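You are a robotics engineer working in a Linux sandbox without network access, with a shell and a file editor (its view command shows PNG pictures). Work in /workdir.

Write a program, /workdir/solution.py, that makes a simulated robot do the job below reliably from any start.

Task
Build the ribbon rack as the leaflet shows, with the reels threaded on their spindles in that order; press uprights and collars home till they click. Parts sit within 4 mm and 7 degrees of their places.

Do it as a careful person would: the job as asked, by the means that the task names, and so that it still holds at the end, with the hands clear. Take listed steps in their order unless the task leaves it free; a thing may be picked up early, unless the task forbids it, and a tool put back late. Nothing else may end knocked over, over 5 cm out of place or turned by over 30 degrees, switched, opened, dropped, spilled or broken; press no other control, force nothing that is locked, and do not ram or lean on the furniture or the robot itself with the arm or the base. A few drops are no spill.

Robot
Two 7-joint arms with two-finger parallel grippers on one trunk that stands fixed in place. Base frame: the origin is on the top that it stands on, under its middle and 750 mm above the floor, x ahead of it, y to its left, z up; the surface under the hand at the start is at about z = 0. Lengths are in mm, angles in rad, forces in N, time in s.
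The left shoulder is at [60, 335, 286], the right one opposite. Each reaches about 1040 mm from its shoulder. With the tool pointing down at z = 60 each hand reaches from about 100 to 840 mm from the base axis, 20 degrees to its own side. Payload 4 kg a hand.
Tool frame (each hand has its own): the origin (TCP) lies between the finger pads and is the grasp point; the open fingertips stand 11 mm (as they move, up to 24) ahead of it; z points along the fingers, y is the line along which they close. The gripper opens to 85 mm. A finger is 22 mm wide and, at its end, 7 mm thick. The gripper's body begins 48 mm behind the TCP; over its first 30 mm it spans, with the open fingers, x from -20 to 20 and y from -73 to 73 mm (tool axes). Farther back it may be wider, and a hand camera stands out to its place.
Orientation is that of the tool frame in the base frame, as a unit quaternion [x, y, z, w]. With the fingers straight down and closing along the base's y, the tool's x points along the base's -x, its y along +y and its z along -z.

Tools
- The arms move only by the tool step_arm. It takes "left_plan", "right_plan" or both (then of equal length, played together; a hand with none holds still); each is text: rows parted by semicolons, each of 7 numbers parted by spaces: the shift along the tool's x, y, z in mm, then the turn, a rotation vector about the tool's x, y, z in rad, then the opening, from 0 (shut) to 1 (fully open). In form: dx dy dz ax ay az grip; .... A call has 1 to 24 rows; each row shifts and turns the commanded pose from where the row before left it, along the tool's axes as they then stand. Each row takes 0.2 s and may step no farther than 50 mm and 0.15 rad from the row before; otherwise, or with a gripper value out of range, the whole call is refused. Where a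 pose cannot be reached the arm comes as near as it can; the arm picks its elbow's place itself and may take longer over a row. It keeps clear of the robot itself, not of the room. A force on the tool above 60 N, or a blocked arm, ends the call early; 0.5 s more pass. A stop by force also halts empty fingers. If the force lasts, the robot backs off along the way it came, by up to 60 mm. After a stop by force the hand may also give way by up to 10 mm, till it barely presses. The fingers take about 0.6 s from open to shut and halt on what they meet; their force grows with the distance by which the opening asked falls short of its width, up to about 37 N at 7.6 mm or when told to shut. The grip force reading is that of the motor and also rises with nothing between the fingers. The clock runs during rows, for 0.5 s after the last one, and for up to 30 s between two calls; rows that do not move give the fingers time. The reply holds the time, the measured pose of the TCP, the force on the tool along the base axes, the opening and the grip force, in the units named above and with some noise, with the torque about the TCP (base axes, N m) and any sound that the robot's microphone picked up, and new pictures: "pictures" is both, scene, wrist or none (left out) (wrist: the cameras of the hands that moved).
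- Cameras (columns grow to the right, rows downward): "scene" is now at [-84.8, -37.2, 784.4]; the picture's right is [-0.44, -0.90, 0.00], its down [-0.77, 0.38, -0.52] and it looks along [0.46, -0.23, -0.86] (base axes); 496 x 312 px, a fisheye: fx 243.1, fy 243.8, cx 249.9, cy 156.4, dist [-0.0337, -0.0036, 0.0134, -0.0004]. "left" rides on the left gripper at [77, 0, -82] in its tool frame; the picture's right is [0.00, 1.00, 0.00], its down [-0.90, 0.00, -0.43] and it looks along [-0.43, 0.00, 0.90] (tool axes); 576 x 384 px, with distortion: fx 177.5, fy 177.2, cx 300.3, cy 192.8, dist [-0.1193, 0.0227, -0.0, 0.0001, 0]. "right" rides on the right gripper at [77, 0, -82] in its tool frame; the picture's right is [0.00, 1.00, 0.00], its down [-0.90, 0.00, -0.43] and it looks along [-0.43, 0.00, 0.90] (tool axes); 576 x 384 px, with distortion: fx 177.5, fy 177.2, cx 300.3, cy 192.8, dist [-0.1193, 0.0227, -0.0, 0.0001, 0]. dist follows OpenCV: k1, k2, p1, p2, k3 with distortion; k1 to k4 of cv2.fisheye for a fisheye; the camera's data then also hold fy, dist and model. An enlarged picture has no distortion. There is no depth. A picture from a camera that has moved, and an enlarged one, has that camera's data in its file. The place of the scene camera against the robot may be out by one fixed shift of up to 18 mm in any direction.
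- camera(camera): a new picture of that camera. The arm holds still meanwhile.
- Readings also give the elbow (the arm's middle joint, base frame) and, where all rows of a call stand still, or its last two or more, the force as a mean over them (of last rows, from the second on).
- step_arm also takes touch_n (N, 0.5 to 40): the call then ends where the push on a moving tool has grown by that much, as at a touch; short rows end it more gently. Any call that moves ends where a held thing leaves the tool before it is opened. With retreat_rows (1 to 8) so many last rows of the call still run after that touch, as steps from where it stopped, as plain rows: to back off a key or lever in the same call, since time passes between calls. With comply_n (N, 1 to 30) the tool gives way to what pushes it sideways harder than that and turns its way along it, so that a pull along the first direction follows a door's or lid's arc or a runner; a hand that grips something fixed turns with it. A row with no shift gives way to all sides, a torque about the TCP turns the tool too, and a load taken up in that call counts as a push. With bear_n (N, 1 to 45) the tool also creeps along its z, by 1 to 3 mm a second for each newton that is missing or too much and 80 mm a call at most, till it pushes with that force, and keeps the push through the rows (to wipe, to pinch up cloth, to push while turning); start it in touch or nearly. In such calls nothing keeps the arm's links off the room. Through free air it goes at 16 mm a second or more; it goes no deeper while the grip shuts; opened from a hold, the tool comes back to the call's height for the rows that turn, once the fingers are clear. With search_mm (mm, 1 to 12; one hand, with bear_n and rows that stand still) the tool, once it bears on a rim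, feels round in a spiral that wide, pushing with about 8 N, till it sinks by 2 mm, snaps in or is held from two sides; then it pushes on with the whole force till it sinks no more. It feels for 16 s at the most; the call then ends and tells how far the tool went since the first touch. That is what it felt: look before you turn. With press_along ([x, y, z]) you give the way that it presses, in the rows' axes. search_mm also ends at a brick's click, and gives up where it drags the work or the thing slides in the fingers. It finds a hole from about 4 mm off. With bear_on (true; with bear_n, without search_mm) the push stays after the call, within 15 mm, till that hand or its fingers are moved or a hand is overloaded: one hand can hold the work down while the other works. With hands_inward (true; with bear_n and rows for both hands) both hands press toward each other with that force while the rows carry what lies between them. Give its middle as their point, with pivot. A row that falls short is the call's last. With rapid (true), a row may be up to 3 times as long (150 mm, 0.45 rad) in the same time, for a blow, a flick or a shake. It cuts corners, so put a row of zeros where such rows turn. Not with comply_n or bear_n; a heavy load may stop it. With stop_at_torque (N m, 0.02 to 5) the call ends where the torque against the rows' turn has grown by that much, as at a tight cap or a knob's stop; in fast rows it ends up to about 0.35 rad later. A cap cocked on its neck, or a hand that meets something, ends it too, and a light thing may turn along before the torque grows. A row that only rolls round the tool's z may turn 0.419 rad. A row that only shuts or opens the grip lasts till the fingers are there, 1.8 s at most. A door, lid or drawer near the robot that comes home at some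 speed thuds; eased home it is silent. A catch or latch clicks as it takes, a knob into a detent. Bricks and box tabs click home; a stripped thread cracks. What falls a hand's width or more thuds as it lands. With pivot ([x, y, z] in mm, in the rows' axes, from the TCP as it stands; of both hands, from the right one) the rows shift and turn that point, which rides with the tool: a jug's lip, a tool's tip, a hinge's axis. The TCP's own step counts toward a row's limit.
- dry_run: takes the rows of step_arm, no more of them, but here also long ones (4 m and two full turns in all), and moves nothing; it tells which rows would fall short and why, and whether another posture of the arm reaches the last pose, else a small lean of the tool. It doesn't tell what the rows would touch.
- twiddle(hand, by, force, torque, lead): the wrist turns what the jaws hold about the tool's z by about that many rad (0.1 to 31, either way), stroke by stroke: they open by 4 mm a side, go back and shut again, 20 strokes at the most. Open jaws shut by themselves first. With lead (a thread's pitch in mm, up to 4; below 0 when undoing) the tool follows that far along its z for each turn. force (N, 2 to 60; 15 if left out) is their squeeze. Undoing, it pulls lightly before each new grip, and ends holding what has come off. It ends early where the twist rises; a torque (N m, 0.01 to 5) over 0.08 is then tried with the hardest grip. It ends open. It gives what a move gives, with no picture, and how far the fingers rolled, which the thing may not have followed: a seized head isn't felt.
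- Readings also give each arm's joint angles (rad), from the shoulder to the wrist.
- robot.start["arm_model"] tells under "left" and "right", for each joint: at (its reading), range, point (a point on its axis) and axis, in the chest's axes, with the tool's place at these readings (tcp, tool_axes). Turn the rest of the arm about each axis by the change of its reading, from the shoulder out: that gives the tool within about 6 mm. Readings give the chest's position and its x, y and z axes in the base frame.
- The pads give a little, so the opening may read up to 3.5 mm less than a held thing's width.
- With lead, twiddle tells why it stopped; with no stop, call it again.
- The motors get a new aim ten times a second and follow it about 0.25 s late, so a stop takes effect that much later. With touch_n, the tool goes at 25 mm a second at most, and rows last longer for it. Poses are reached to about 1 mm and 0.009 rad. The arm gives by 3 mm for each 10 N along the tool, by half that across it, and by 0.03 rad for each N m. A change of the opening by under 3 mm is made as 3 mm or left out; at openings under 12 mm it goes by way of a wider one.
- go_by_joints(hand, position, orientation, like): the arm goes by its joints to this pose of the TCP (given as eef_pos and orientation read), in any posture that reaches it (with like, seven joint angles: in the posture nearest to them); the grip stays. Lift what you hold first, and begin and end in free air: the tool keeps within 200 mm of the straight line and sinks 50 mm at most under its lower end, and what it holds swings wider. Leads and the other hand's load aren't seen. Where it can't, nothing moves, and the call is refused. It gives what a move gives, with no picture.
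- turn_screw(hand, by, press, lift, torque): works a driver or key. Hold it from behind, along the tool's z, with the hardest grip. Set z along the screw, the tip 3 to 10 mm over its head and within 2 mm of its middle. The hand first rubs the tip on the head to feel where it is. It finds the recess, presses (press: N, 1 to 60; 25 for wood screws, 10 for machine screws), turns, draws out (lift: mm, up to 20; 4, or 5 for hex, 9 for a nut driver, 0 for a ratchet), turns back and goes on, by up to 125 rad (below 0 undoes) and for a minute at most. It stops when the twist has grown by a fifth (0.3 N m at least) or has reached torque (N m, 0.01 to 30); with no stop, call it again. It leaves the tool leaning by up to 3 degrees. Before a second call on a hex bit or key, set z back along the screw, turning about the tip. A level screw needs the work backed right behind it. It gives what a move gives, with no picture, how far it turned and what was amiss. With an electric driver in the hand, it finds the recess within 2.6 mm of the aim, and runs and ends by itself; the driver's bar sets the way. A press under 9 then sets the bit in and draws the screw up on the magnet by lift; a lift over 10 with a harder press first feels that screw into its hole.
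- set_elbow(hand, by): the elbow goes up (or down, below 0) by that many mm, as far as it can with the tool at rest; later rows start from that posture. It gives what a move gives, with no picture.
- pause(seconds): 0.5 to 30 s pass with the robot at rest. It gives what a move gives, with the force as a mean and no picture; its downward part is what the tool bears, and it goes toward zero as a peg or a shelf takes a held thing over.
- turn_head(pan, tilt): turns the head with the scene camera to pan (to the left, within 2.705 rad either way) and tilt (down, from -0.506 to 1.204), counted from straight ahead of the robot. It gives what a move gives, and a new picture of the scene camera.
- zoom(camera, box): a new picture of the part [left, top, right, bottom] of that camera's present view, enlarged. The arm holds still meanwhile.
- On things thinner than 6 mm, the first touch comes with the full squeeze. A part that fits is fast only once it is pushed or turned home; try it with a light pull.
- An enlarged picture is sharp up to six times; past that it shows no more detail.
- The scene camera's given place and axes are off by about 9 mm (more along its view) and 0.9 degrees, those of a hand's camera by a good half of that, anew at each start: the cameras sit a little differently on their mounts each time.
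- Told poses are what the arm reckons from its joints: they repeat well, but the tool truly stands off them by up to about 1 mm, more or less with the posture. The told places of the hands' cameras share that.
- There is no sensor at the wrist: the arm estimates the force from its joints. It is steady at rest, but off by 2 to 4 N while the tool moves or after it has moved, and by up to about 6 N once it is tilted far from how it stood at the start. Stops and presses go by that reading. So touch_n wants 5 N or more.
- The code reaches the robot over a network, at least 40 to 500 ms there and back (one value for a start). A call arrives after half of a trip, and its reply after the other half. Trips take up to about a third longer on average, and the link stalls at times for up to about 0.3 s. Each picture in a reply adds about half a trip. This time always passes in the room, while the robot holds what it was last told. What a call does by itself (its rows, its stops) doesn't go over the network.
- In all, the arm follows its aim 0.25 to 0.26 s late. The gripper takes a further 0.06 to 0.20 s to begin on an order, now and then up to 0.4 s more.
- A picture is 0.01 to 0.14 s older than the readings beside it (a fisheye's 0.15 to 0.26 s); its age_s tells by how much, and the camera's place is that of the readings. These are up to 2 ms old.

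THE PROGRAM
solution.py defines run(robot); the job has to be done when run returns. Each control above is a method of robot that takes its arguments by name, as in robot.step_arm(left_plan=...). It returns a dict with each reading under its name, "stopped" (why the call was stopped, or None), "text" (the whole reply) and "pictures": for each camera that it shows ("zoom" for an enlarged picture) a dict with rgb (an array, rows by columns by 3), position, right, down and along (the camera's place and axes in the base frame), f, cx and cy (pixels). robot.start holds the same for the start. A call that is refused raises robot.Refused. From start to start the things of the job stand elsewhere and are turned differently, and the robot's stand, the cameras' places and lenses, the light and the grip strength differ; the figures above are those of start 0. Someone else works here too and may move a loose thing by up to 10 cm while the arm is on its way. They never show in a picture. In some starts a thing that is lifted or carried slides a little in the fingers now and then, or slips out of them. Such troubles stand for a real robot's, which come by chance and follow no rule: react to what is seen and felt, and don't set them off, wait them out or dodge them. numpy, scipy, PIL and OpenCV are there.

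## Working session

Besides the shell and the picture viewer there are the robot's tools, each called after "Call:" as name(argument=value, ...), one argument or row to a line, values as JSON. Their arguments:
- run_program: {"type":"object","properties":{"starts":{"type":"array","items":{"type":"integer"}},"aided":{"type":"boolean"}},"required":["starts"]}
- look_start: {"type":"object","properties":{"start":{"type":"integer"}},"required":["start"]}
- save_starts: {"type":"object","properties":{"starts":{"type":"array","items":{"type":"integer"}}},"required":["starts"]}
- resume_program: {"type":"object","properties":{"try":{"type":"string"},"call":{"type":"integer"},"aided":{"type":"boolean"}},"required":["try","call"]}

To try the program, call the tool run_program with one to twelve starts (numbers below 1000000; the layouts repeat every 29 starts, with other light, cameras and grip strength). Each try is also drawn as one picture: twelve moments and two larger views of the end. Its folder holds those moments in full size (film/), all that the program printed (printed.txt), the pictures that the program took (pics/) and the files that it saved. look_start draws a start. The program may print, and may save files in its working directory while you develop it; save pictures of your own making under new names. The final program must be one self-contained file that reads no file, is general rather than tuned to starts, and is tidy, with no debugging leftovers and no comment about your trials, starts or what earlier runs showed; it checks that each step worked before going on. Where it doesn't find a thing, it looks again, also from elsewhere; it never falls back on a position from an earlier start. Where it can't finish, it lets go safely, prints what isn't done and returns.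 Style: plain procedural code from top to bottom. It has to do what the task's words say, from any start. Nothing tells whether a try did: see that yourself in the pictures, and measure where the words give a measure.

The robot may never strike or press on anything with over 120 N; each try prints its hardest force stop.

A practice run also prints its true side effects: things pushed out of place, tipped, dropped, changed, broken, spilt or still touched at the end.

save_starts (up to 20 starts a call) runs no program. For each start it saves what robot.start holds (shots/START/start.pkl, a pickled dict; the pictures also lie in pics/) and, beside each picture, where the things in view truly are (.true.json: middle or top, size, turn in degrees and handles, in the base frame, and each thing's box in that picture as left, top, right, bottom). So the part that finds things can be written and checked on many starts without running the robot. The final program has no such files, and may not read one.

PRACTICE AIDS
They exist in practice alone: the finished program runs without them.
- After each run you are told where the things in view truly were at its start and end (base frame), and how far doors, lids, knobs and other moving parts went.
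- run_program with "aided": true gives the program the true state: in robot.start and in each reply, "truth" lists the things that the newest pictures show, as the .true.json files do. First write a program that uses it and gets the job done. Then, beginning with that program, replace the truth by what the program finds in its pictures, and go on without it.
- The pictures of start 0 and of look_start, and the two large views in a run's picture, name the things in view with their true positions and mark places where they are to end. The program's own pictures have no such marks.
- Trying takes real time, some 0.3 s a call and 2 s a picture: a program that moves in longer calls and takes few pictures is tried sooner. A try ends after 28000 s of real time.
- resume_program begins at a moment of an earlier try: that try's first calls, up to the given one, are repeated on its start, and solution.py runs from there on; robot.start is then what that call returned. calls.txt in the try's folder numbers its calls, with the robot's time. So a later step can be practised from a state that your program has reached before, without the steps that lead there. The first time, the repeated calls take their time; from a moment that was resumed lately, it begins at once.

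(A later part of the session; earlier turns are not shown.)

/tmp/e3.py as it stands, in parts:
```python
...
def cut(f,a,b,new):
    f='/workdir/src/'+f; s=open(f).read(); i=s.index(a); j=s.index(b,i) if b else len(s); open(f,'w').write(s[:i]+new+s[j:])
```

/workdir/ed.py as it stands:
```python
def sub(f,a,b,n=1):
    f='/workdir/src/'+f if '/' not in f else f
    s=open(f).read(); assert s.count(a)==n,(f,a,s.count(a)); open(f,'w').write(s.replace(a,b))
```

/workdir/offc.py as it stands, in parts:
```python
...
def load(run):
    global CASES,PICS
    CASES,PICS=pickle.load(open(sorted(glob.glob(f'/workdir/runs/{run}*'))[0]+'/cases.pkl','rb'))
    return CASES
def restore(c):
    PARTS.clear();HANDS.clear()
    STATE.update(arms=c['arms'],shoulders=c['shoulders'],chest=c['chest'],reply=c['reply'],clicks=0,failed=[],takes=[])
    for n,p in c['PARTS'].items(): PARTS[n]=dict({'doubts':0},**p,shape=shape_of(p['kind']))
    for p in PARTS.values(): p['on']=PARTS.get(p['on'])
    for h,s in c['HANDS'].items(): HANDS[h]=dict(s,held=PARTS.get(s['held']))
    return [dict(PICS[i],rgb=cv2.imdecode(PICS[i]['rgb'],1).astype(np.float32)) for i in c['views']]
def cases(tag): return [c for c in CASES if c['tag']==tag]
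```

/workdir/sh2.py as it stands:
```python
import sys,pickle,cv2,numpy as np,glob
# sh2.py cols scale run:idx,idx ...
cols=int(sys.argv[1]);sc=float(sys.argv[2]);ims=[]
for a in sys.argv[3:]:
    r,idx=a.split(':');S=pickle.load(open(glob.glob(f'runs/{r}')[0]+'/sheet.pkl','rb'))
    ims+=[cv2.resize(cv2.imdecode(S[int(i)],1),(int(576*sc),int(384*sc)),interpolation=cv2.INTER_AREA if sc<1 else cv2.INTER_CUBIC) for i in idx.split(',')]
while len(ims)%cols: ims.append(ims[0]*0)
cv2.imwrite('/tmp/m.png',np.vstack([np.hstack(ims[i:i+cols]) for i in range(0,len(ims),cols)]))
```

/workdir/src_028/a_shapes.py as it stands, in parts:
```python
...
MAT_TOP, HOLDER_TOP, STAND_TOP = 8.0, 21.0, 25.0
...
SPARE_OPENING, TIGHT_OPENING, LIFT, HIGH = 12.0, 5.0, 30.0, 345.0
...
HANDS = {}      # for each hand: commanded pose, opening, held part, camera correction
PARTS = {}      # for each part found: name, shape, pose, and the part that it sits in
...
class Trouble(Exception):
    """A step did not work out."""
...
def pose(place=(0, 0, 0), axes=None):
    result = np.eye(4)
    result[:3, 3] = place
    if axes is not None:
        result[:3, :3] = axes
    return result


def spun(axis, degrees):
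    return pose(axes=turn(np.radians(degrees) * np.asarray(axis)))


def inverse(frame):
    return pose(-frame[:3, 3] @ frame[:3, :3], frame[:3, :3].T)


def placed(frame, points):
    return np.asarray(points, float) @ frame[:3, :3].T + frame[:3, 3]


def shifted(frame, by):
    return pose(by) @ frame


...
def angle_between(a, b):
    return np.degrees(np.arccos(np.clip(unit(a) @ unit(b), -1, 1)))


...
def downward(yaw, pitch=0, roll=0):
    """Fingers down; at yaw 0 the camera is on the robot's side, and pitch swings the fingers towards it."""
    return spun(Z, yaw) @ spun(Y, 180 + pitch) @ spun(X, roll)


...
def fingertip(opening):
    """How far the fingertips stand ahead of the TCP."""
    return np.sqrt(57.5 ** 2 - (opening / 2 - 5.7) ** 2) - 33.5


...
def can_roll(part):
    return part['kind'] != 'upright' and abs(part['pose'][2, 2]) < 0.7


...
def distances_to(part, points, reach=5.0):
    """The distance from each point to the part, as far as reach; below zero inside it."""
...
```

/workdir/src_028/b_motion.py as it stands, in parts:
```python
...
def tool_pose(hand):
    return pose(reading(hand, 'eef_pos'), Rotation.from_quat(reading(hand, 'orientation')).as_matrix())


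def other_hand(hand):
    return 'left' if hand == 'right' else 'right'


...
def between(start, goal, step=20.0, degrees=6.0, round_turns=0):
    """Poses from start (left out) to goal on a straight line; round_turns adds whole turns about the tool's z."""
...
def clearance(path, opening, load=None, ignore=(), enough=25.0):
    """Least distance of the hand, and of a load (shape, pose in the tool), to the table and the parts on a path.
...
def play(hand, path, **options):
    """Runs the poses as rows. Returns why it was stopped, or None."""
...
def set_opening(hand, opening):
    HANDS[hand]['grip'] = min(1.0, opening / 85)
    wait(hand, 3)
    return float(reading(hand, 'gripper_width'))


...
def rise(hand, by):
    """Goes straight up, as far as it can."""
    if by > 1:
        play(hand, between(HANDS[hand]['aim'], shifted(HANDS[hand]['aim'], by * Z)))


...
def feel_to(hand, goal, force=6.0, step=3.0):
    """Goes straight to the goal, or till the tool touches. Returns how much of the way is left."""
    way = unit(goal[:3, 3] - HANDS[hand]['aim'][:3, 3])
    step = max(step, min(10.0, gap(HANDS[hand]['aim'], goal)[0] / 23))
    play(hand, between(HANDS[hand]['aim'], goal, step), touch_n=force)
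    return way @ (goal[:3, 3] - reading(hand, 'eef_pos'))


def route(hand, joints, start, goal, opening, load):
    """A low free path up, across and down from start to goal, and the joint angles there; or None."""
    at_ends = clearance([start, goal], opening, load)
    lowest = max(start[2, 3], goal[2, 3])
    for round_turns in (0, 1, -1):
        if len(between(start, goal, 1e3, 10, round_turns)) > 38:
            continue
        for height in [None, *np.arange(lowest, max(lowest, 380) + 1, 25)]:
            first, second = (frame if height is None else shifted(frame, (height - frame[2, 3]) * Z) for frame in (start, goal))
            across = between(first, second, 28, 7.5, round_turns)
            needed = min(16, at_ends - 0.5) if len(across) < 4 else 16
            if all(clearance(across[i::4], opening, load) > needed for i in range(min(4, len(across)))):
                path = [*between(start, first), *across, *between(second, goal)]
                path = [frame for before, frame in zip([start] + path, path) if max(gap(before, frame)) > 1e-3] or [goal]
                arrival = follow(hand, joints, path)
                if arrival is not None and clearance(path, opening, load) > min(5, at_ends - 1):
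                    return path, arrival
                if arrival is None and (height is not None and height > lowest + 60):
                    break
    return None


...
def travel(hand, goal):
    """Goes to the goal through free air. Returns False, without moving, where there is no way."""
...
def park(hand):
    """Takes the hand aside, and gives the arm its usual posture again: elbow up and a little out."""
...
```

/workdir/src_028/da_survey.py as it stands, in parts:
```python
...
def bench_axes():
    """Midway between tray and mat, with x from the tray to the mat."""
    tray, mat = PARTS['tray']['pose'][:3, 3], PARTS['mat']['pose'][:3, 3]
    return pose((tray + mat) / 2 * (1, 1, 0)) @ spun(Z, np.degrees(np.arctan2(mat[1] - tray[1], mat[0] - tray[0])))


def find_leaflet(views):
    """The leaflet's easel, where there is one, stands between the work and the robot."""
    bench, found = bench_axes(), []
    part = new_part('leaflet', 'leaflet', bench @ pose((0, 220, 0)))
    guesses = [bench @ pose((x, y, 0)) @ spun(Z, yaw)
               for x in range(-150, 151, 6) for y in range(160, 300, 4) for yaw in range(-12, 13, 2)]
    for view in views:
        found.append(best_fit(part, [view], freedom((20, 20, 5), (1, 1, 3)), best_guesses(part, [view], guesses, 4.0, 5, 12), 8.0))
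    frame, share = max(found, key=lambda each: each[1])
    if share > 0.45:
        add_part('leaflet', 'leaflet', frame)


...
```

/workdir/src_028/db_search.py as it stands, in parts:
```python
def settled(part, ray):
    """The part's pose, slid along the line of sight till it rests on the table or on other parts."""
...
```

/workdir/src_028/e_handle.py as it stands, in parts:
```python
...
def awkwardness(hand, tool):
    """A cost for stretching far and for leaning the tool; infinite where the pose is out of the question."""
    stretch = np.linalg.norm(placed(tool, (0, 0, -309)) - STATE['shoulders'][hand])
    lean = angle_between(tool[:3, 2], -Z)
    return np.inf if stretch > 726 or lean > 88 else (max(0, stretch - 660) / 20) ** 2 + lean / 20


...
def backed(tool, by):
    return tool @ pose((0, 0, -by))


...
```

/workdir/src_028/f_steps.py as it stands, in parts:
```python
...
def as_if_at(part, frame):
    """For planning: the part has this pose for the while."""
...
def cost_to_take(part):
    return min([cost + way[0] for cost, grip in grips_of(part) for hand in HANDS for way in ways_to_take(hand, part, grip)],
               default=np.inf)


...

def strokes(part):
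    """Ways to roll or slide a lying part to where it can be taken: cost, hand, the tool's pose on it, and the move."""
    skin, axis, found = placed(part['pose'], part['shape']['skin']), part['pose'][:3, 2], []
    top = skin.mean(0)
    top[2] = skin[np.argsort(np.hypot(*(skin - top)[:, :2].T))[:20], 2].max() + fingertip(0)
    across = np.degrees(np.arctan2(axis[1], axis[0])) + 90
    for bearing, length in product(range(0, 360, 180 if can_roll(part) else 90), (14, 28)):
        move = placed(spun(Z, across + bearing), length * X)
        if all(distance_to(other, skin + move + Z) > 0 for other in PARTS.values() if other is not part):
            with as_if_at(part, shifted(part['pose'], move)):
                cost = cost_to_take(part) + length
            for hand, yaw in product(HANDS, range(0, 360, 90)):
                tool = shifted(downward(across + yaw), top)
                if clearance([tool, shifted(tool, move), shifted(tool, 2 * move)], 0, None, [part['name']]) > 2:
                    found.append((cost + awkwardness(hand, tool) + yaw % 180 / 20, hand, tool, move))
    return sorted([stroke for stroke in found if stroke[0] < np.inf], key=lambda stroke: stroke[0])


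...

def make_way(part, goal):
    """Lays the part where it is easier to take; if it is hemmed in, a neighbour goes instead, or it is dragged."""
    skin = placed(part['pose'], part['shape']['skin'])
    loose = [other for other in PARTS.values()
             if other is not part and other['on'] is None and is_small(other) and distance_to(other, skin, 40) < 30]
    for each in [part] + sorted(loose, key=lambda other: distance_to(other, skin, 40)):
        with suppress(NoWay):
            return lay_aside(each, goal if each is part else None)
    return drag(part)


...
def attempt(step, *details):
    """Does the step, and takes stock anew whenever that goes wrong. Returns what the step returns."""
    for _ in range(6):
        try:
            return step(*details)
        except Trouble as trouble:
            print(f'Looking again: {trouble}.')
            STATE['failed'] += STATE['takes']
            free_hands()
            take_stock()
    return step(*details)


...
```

View /workdir/runs/028_start18/film.png

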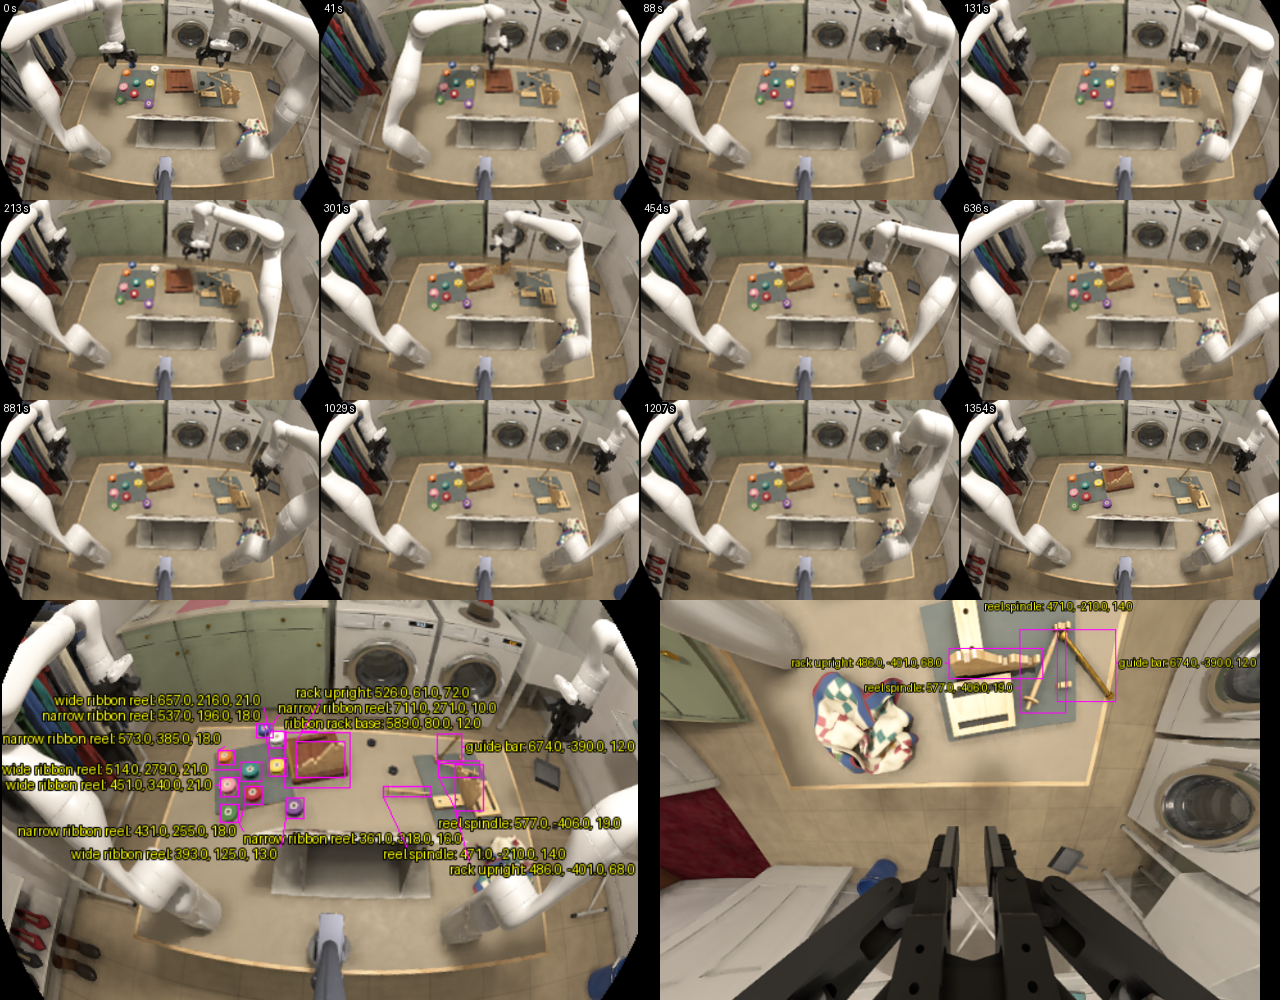

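```bash
cd /workdir; f(){ grep "fit .* $2 0\.[6-9]" runs/028_start$1/log.txt | tail -1; }; f 2 bar | cut -c1-130; f 23 "upright 2"| cut -c1-130; f 13 "collar 1"| cut -c1-130; f 6 "upright 1"| cut -c1-130; python3 sh2.py 2 0.95 028_start2:$(f 2 bar | awk '{print $4}') 028_start23:$(f 23 "upright 2" | awk '{print $4}') 028_start13:$(f 13 "collar 1" | awk '{print $4}') 028_start6:$(f 6 "upright 1" | awk '{print $4}'); grep "TROUBLE\|upright 1" runs/028_start6/log.txt | grep -v "stock\|0\.[0-3][0-9] d" | cut -c1-140 | uniq -f2 | tail -32
```

```text
[797 t1643.8] fit 221 k269 c797 rest bar 0.83 d[ 0.7 -1.4 -1. ] r[-1.1 -0.1 -0.4] at [ 558.4 -359.8   15.6]
[278 t604.9] fit 177 k196 c278 rest upright 2 0.88 d[-0.3  0.  -1. ] r[ 0.1  0.4 -0.3] at [ 400.9 -267.8   21. ]
[691 t1229.4] fit 202 k244 c691 rest collar 1 0.87 d[-0.4 -0.2  0.6] r[5.8 3.3 0.1] at [ 527.9 -298.8   13. ]
[639 t1421.5] fit 239 k490 c639 rest upright 1 0.73 d[ 3.4 -0.3 -8.7] r[-3.3 -5.9 -0.3] at [ 570.6 -408.6   14. ]
[592 t1319.2] TROUBLE there is no way to get the upright 1 to its place
[592 t1319.2] grip case 426 upright 1 right pitch 90 z 23 cpu 0.1
[592 t1319.2] TROUBLE there is no way to get the upright 1 to its place
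[592 t1319.2] grip case 430 upright 1 right pitch 90 z 23 cpu 0.1
[592 t1319.2] grip case 431 upright 1 right pitch 30 z 66 cpu 0.1
[592 t1319.2] grip case 432 upright 1 right pitch 90 z 23 cpu 0.1
[595 t1328.8] fit 205 k433 c595 rest upright 1 0.52 d[ 0.7  2.2 -8.7] r[-3.3 -5.9 -0.5] at [ 567.9 -406.1   14. ]
[595 t1328.8] TROUBLE the upright 1 is not where it was
[615 t1369.0] fit 219 k448 c615 rest upright 1 0.87 d[-0.7  2.1 -1.2] r[-2.  -3.4 -0.5] at [ 566.5 -406.3   21.6]
[615 t1369.0] TROUBLE there is no way to get the upright 1 to its place
[615 t1369.0] grip case 463 upright 1 right pitch 90 z 23 cpu 0.1
[615 t1369.0] TROUBLE there is no way to get the upright 1 to its place
[615 t1369.0] grip case 468 upright 1 right pitch 90 z 23 cpu 0.1
[615 t1369.0] TROUBLE there is no way to get the upright 1 to its place
[615 t1369.0] grip case 472 upright 1 right pitch 90 z 23 cpu 0.1
[615 t1369.0] grip case 473 upright 1 right pitch 30 z 66 cpu 0.1
[615 t1369.0] grip case 474 upright 1 right pitch 90 z 23 cpu 0.1
[621 t1387.1] fit 225 k475 c621 rest upright 1 0.47 d[-1.1  3.5 -0.1] r[ 0.9 -1.6 -0.7] at [ 566.1 -404.9   22.6]
[621 t1387.1] TROUBLE the upright 1 is not where it was
[639 t1421.5] fit 239 k490 c639 rest upright 1 0.73 d[ 3.4 -0.3 -8.7] r[-3.3 -5.9 -0.3] at [ 570.6 -408.6   14. ]
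[639 t1421.5] TROUBLE there is no way to get the upright 1 to its place
[639 t1421.5] grip case 504 upright 1 right pitch 90 z 23 cpu 0.3
[639 t1421.5] TROUBLE there is no way to get the upright 1 to its place
[639 t1421.5] grip case 509 upright 1 right pitch 90 z 23 cpu 0.1
[639 t1421.5] TROUBLE there is no way to get the upright 1 to its place
[639 t1421.5] grip case 513 upright 1 right pitch 90 z 23 cpu 0.2
[639 t1421.5] grip case 514 upright 1 right pitch 30 z 66 cpu 0.1
[639 t1421.5] grip case 515 upright 1 right pitch 90 z 23 cpu 0.2
[644 t1438.2] fit 244 k516 c644 rest upright 1 0.50 d[ 0.8  2.2 -8.7] r[-3.3 -5.9 -0.4] at [ 568.  -406.1   14. ]
[644 t1438.2] grip case 517 upright 1 right pitch 90 z 23 cpu 0.1
[647 t1441.0] fit 245 k518 c647 rest upright 1 0.56 d[-0.9  0.8 -0. ] r[-0.  -0.   0.5] at [ 567.2 -405.4   14. ]
[647 t1441.0] TROUBLE the upright 1 is not where it was
```

View /tmp/m.png

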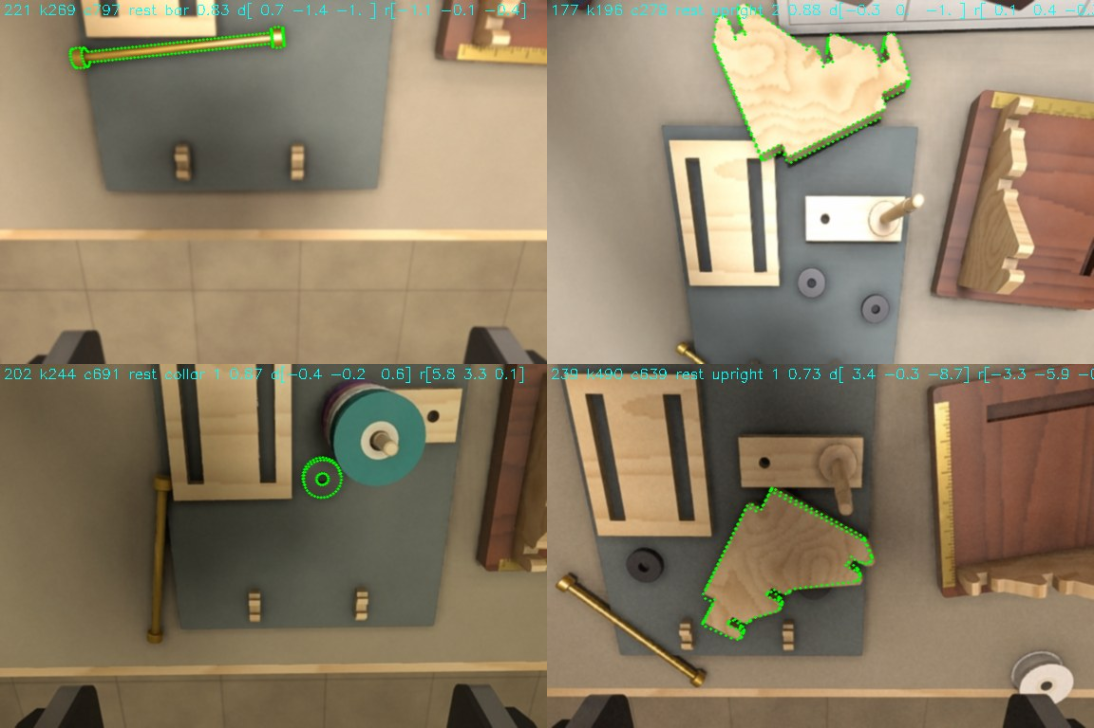

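```bash
cd /workdir; python3 sh2.py 2 0.95 028_start6:225,245; cp /tmp/m.png /tmp/m2.png; cat > /tmp/p.py <<'EOF'
exec(open('/tmp/e3.py').read())
cut('f_steps.py','def strokes','def make_way','''def slides(part):
    """Moves that roll or slide a lying part to where it can be taken, or else to more room: the best first."""
    skin, found = placed(part['pose'], part['shape']['skin']), []
    across = np.degrees(np.arctan2(part['pose'][1, 2], part['pose'][0, 2])) + 90
    for bearing in range(0, 360, 180 if can_roll(part) else 45):
        for length in (14, 28, 42, 56):
            move = placed(spun(Z, across + bearing), length * X)
            raised = skin + move + (MAT_TOP + 1 - min(MAT_TOP - 2, skin[:, 2].min())) * Z
            room = np.min([distances_to(other, raised, 30) for other in PARTS.values() if other is not part], 0)
            if room.min() < 0 or not on_bench(raised):
                break
            with as_if_at(part, shifted(part['pose'], move)):
                part['pose'] = settled(part, Z)
                found.append((min(cost_to_take(part), 300 - 10 * room.mean()) + length, move))
    return [move for _, move in sorted(found, key=lambda each: each[0])]


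def touches(part, stroke):
    """Hands and tool poses with the shut fingertips on top of the part that have room for this stroke: the best first."""
    skin, found = placed(part['pose'], part['shape']['skin']), []
    for along in (0, 25, -25, 50, -50) if part['kind'] == 'bar' else (0,):
        top = skin.mean(0) + along * part['pose'][:3, 2]
        top[2] = skin[np.argsort(np.hypot(*(skin - top)[:, :2].T))[:20], 2].max()
        for hand, yaw, pitch in product(HANDS, range(0, 360, 90 if can_roll(part) else 30), (0, 20, -20)):
            tool = pose(top) @ downward(np.degrees(np.arctan2(stroke[1], stroke[0])) + yaw, pitch)
            tool = backed(tool, fingertip(0)) @ pose((11 * np.sign(tool[2, 0]) * (pitch != 0), 0, 0))
            cost = awkwardness(hand, tool) + abs(along) / 10 + abs(pitch) / 4 + 4 * abs(np.sin(np.radians(yaw)))
            if cost < np.inf and clearance([tool, *between(tool, shifted(tool, stroke))], 0, None, [part['name']]) > 2:
                found.append((cost, hand, tool))
    return [way[1:] for way in sorted(found, key=lambda way: way[0])]


def drag(part):
    """Draws a part that is hemmed in a little aside, with the shut fingertips on top of it."""
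    gearing = 1.5 if part['kind'] == 'bar' else 1.9 if can_roll(part) else 1.0      # what rolls goes less far than the hand
    for move in slides(part) if part['on'] is None else ():
        for hand, tool in touches(part, gearing * move)[:6]:
            park(other_hand(hand))
            set_opening(hand, 0)
            if travel(hand, backed(tool, LIFT)):
                state = HANDS[hand]
                if 1 < feel_to(hand, backed(tool, -8)) < 18:
                    play(hand, between(state['aim'], shifted(state['aim'], gearing * move), 2.5), bear_n=8,
                         press_along=(-tool[2, :3]).tolist())
                    state['aim'], part['pose'] = tool_pose(hand), shifted(part['pose'], move)
                return rise(hand, 2 * LIFT)
    raise Trouble(f"the {part['name']} cannot be taken")


''')
sub('da_survey.py','''def find_leaflet(''','''def on_bench(points):
    """Whether the points lie well within the table's far edge."""
    return placed(inverse(bench_axes()), points)[:, 1].min() > -175


def find_leaflet(''')
sub('f_steps.py','for _ in range(6):\n        try:\n            return step','for _ in range(9):\n        try:\n            return step')
sub('b_motion.py','''            needed = min(16, at_ends - 0.5) if len(across) < 4 else 16
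            if all(clearance(across[i::4], opening, load) > needed for i in range(min(4, len(across)))):
''','''            needed, sunk = (min(16, at_ends - 0.5), across) if len(across) < 4 else (16, [shifted(frame, -sag * Z) for frame in across])
            if all(clearance(sunk[i::4], opening, load) > needed for i in range(min(4, len(across)))):
''')
sub('b_motion.py','''    """A low free path up, across and down from start to goal, and the joint angles there; or None."""
    at_ends = clearance([start, goal], opening, load)
''','''    """A low free path up, across and down from start to goal, and the joint angles there; or None.

    A long load gets room to slide down in the fingers on the way.
    """
    at_ends, sag = clearance([start, goal], opening, load), 20 * (load is not None and load[0]['high'][2] > 50)
''')
EOF
python3 /tmp/p.py; cat > t33.py <<'EOF'
exec(open('offc.py').read())
for spec in sys.argv[1:]:
    run,name=spec.split(':'); C=load(run); c=cases('stock')[-1]; restore(c); part=PARTS[name]; t=time.time()
    print(spec,'cost',cost_to_take(part))
    for m in slides(part)[:4]:
        tt=touches(part,m*(1.5 if name=='bar' else 1))
        with as_if_at(part,shifted(part['pose'],m)): part['pose']=settled(part,Z); cc=cost_to_take(part)
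        print('  ',m.round(),round(cc,1),len(tt),[(h,t_[:3,3].round(),round(angle_between(t_[:3,2],-Z))) for h,t_ in tt[:1]])
    print('  time',round(time.time()-t))
EOF
python3 t33.py 028_start2/:bar "028_start23:upright 2" "028_start13:collar 1" "027_start2/:upright 1"
```

```text
Traceback (most recent call last):
  File "/workdir/t33.py", line 3, in <module>
    run,name=spec.split(':'); C=load(run); c=cases('stock')[-1]; restore(c); part=PARTS[name]; t=time.time()
                                ~~~~^^^^^
  File "<string>", line 4, in load
NotADirectoryError: [Errno 20] Not a directory: '/workdir/runs/028_start2/calls.txt/cases.pkl'
```

View /tmp/m2.png

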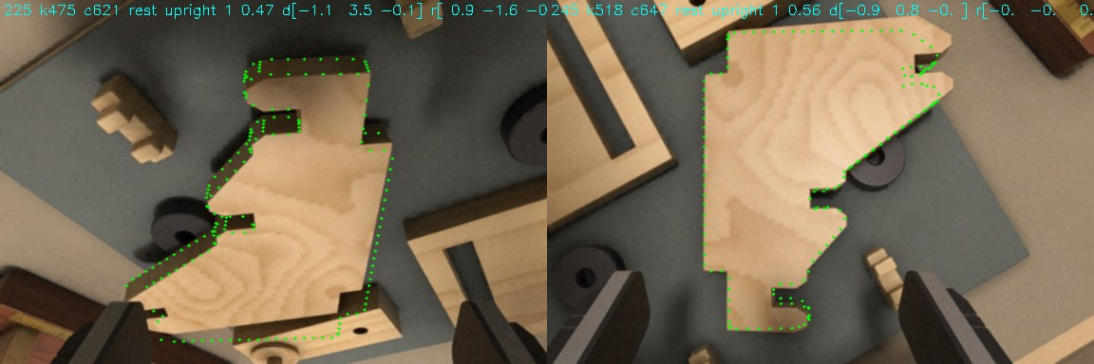

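```bash
cd /workdir; wc -l src/*.py; cat t33.py; cat mk.py; cat devdrop.py; cat dev.py
```

```text
   432 src/a_shapes.py
   237 src/b_motion.py
   322 src/c_vision.py
   125 src/d_look.py
   124 src/da_survey.py
   298 src/db_search.py
   166 src/e_handle.py
   435 src/f_steps.py
   129 src/g_main.py
   101 src/z_dev.py
  2369 total
exec(open('offc.py').read())
for spec in sys.argv[1:]:
    run,name=spec.split(':'); C=load(run); c=cases('stock')[-1]; restore(c); part=PARTS[name]; t=time.time()
    print(spec,'cost',cost_to_take(part))
    for m in slides(part)[:4]:
        tt=touches(part,m*(1.5 if name=='bar' else 1))
        with as_if_at(part,shifted(part['pose'],m)): part['pose']=settled(part,Z); cc=cost_to_take(part)
        print('  ',m.round(),round(cc,1),len(tt),[(h,t_[:3,3].round(),round(angle_between(t_[:3,2],-Z))) for h,t_ in tt[:1]])
    print('  time',round(time.time()-t))
import sys,glob
# mk.py devfile | final
fs=sorted(glob.glob('src/[a-z]*_*.py'))
if sys.argv[1]=='final': s='\n\n'.join(open(f).read() for f in fs[:-1])
else: s='\n\n'.join(open(f).read() for f in fs)+'\n'+open(sys.argv[1]).read()
open('solution.py','w').write(s); compile(s,'s','exec'); print(len(s.splitlines()),'lines',[f[4:] for f in fs])
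def dev(robot):
    rng = np.random.default_rng(int(abs(robot.start['left_eef_pos'][0]) * 10) + SEED)
    for name, p in CHANCE.items():
        f = rng.choice([rng.uniform(0.1, 0.4), rng.uniform(0.1, 1.0)])
        if rng.uniform() < p: DROPS[name] = f
    _run(robot)
SEED = 2
CHANCE = {'upright 1': 0.25, 'upright 2': 0.25, 'upper roll': 0.4, 'lower roll': 0.4, 'bar': 0.3, 'spindle 1': 0.3, 'spindle 2': 0.3, 'collar 1': 0.3, 'collar 2': 0.3, **{c: 0.13 for c in UPPER_REELS + LOWER_REELS}}
def dev(robot):
    _run(robot)
```

```bash
cd /workdir; cat src/e_handle.py
```

```text
# ---------------------------------------------------------------- choosing grips

def round_grip(part, height, pitch, beyond):
    """Fingers across a round part at this height, pitched off its axis, with the tips so far beyond that axis."""
    return pose((0, 0, height)) @ downward(0, pitch) @ pose((0, 0, beyond - fingertip(grip_width(part))))


def edge_grip(face, pitch, y, side):
    """Fingers on the tenon and the horns of an upright with this face up; the pads' lowest corners are at this y."""
    cos, sin = np.cos(np.radians(pitch)), np.sin(np.radians(pitch))
    along, up = np.array([-face * cos, sin, 0]), np.array([face * sin, cos, 0])
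    return pose((-5.3 * face, y, 23) + 11 * up - fingertip(70) * along, np.c_[side * up, np.cross(along, side * up), along])


def upright_grips(part):
    if is_flat(part):
        return [(abs(pitch - 25) / 5, edge_grip(np.sign(part['pose'][2, 0]), pitch, y, side))
                for pitch, y in ((15, -20), (30, -17.5), (45, -11.6)) for side in (1, -1)]
    spots = {(18, 66): 0, (55, 70): 8, (-28, 25): 10, (20, 15): 12, (58, 20): 12}
    return [(spots[spot] + abs(pitch) / 5 + cost, pose((0, *spot)) @ spun(X, pitch) @ downward(yaw))
            for spot in spots for pitch in range(-75, 166, 15) for cost, yaw in ((0, 90), (6, -90))]


def grips_of(part):
    """Ways to hold the part: cost, and the tool's pose in the part's axes."""
    kind = part['kind']
    if kind == 'upright':
        return upright_grips(part)
    if is_disc(part) and abs(part['pose'][2, 2]) < 0.7:
        return [(pitch / 10, round_grip(part, 0, pitch, 3)) for pitch in (35, 45, 55)]
    if is_disc(part):
        best, depth = 0 if kind == 'collar' else 27, part['shape']['high'][2] - 1.5
        return [(abs(pitch - best) / 2 + less ** 2, round_grip(part, 0, pitch, (depth - less - 11 * np.sin(lean)) / np.cos(lean)))
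                for pitch, lean in ((0, 0), (14, 0.244), (27, 0.471)) for less in (0, 1.5, 3)
                if depth - less - 11 * np.sin(lean) > -1]
    if kind == 'bar':
        heights, pitches, depths = {0: 0, -22: 3, 22: 3, -40: 6, 40: 6}, {60: 1, 90: 0, 120: 1}, {6: 0, 4: 2, 2.5: 5}
    elif kind in ROLLS:
        heights, depths = {72: 0, 58: 3, 90: 4}, {18: 0, 13: 8, 8: 20, 4: 35}
        pitches = {72: 0, 85: 1, 60: 3, 48: 8, 110: 6, 130: 12, -72: 8, -110: 6, -130: 12}
    else:
        heights, depths = {50: 0, 75: 1, 105: 4} if kind == 'spindle' else {138: 0}, {8: 0, 5: 2, 2: 6}
        pitches = {-55: 0, -63: 1, -72: 3, 55: 25, 100: 20, 125: 20}
    return [(heights[height] + pitches[pitch] + depths[depth], round_grip(part, height, pitch, depth))
            for height, pitch, depth in product(heights, pitches, depths)]


def spins_of(part, step):
    """The turns that leave the part as it is."""
    flips = (0, 180) if is_disc(part) or part['kind'] == 'bar' else (0,)
    angles = (0,) if part['kind'] == 'upright' else range(0, 360, step)
    return [spun(Z, angle) @ spun(X, flip) for flip in flips for angle in angles]


def awkwardness(hand, tool):
    """A cost for stretching far and for leaning the tool; infinite where the pose is out of the question."""
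    stretch = np.linalg.norm(placed(tool, (0, 0, -309)) - STATE['shoulders'][hand])
    lean = angle_between(tool[:3, 2], -Z)
    return np.inf if stretch > 726 or lean > 88 else (max(0, stretch - 660) / 20) ** 2 + lean / 20


def tightness(room):
    return np.inf if room < 1 else max(0, 7 - room) ** 2


def backed(tool, by):
    return tool @ pose((0, 0, -by))


def varied(ways):
    """The ways, cheapest first, without those that differ little from a cheaper one."""
    chosen = []
    for cost, tool in sorted(ways, key=lambda way: way[0]):
        if all(gap(tool, other)[1] > 20 for _, other in chosen):
            chosen.append((cost, tool))
    return chosen


def opening_for(part, tool):
    """How far the fingers open to come to this pose on the part, less where it is tight; and the room that leaves."""
    path, ways = [backed(tool, by) for by in (0, 12, 35, 70)], []
    for spare in (SPARE_OPENING, TIGHT_OPENING):
        ways.append((grip_width(part) + spare, clearance(path, grip_width(part) + spare, None, (), 5)))
        if ways[-1][1] > 2:
            break
    return max(ways, key=lambda way: way[1])


def ways_to_take(hand, part, grip):
    """Tool poses with this grip on the part, each with its cost; those that have gone wrong before cost more."""
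    ways = []
    for spin in spins_of(part, 15 if abs(part['pose'][2, 2]) > 0.7 else 5):
        tool = part['pose'] @ spin @ grip
        cost = awkwardness(hand, tool) + gap(HANDS[hand]['aim'], tool)[1] / 90
        if cost < np.inf:
            room = clearance([tool, shifted(tool, 20 * Z)], grip_width(part), None, [part['name']], 7)
            cost += tightness(room if room < 1 else min(room, 1.4 * opening_for(part, tool)[1]))
        if cost < np.inf:
            ways.append((cost + 10 * sum(max(gap(tool, failed)) < 25 for failed in STATE['failed']), tool))
    return varied(ways)


def stops_in(tool, place):
    """The corners of the tool's path from the entry above a place to this pose, at which the part sits in it."""
    on = place['on']['pose']
    return [on @ move @ inverse(on) @ tool for move in place['way']] + [tool]


def way_in(tool, place, step=3.0):
    stops = stops_in(tool, place)
    return stops[:1] + [frame for a, b in zip(stops, stops[1:]) for frame in between(a, b, step)]


def way_out(tool, place):
    return between(tool, backed(tool, 60) if place['seat'][2, 2] < 0.5 else stops_in(tool, place)[0], 11)


def ways_to_put(hand, part, in_hand, place):
    """Tool poses that put the part in its place, with any spin about its axis, each with its cost."""
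    ways, width = [], grip_width(part)
    for spin in spins_of(part, 15 if place['seat'][2, 2] > 0.5 else 5):
        tool = place['on']['pose'] @ place['seat'] @ spin @ inverse(in_hand)
        cost = awkwardness(hand, tool) + awkwardness(hand, stops_in(tool, place)[0]) / 4
        if cost < np.inf:
            room = clearance([tool] + way_out(tool, place)[::2], width + TIGHT_OPENING, None, [part['name']], 7)
            cost += tightness(room if room < 1 else clearance(way_in(tool, place, 12), width, None, [part['name']], room))
        if cost < np.inf:
            ways.append((cost, tool))
    return sorted(ways, key=lambda way: way[0])


def lookout_for(tool, place):
    """Beside the entry, so that the held part does not hide its place from the camera."""
    return shifted(stops_in(tool, place)[0], -place['aside'] * unit(tool[:3, 0] * (1, 1, 0)))


def can_carry(hand, joints, start, tool, place, opening, load):
    found = route(hand, joints, start, lookout_for(tool, place), opening, load)
    return found is not None and follow(hand, found[1], way_in(tool, place, 30)) is not None


def choose_grip(part, place, hands):
    """The hand and its pose on the part that get the part to its place with the most room and ease."""
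    width, arrivals = grip_width(part), {}
    queue = [(8 * rank + cost + 3, hand, grip, None, None) for rank, hand in enumerate(hands) for cost, grip in grips_of(part)]
    for _ in range(700):
        if not queue:
            break
        queue.sort(key=lambda option: -option[0])
        cost, hand, grip, take, put = queue.pop()
        if take is None:
            takes = ways_to_take(hand, part, grip)[:8]
            puts = varied(ways_to_put(hand, part, inverse(grip), place)) if takes else []
            queue += [(cost - 3 + a + b + gap(take, put)[1] / 90, hand, grip, take, put) for a, take in takes for b, put in puts]
            continue
        lifted, key = shifted(take, LIFT * Z), (hand, take.tobytes())
        if key not in arrivals:
            found = route(hand, reading(hand, 'joint angles'), HANDS[hand]['aim'], backed(take, 70), opening_for(part, take)[0], None)
            arrivals[key] = found and follow(hand, found[1], between(backed(take, 70), take) + between(take, lifted))
        if arrivals[key] is not None:
            part['hand'] = hand
            fits = can_carry(hand, arrivals[key], lifted, put, place, width, (part['shape'], inverse(grip)))
            del part['hand']
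            if fits:
                return hand, inverse(part['pose']) @ take
    raise NoWay(f"there is no way to get the {part['name']} to its place")
```

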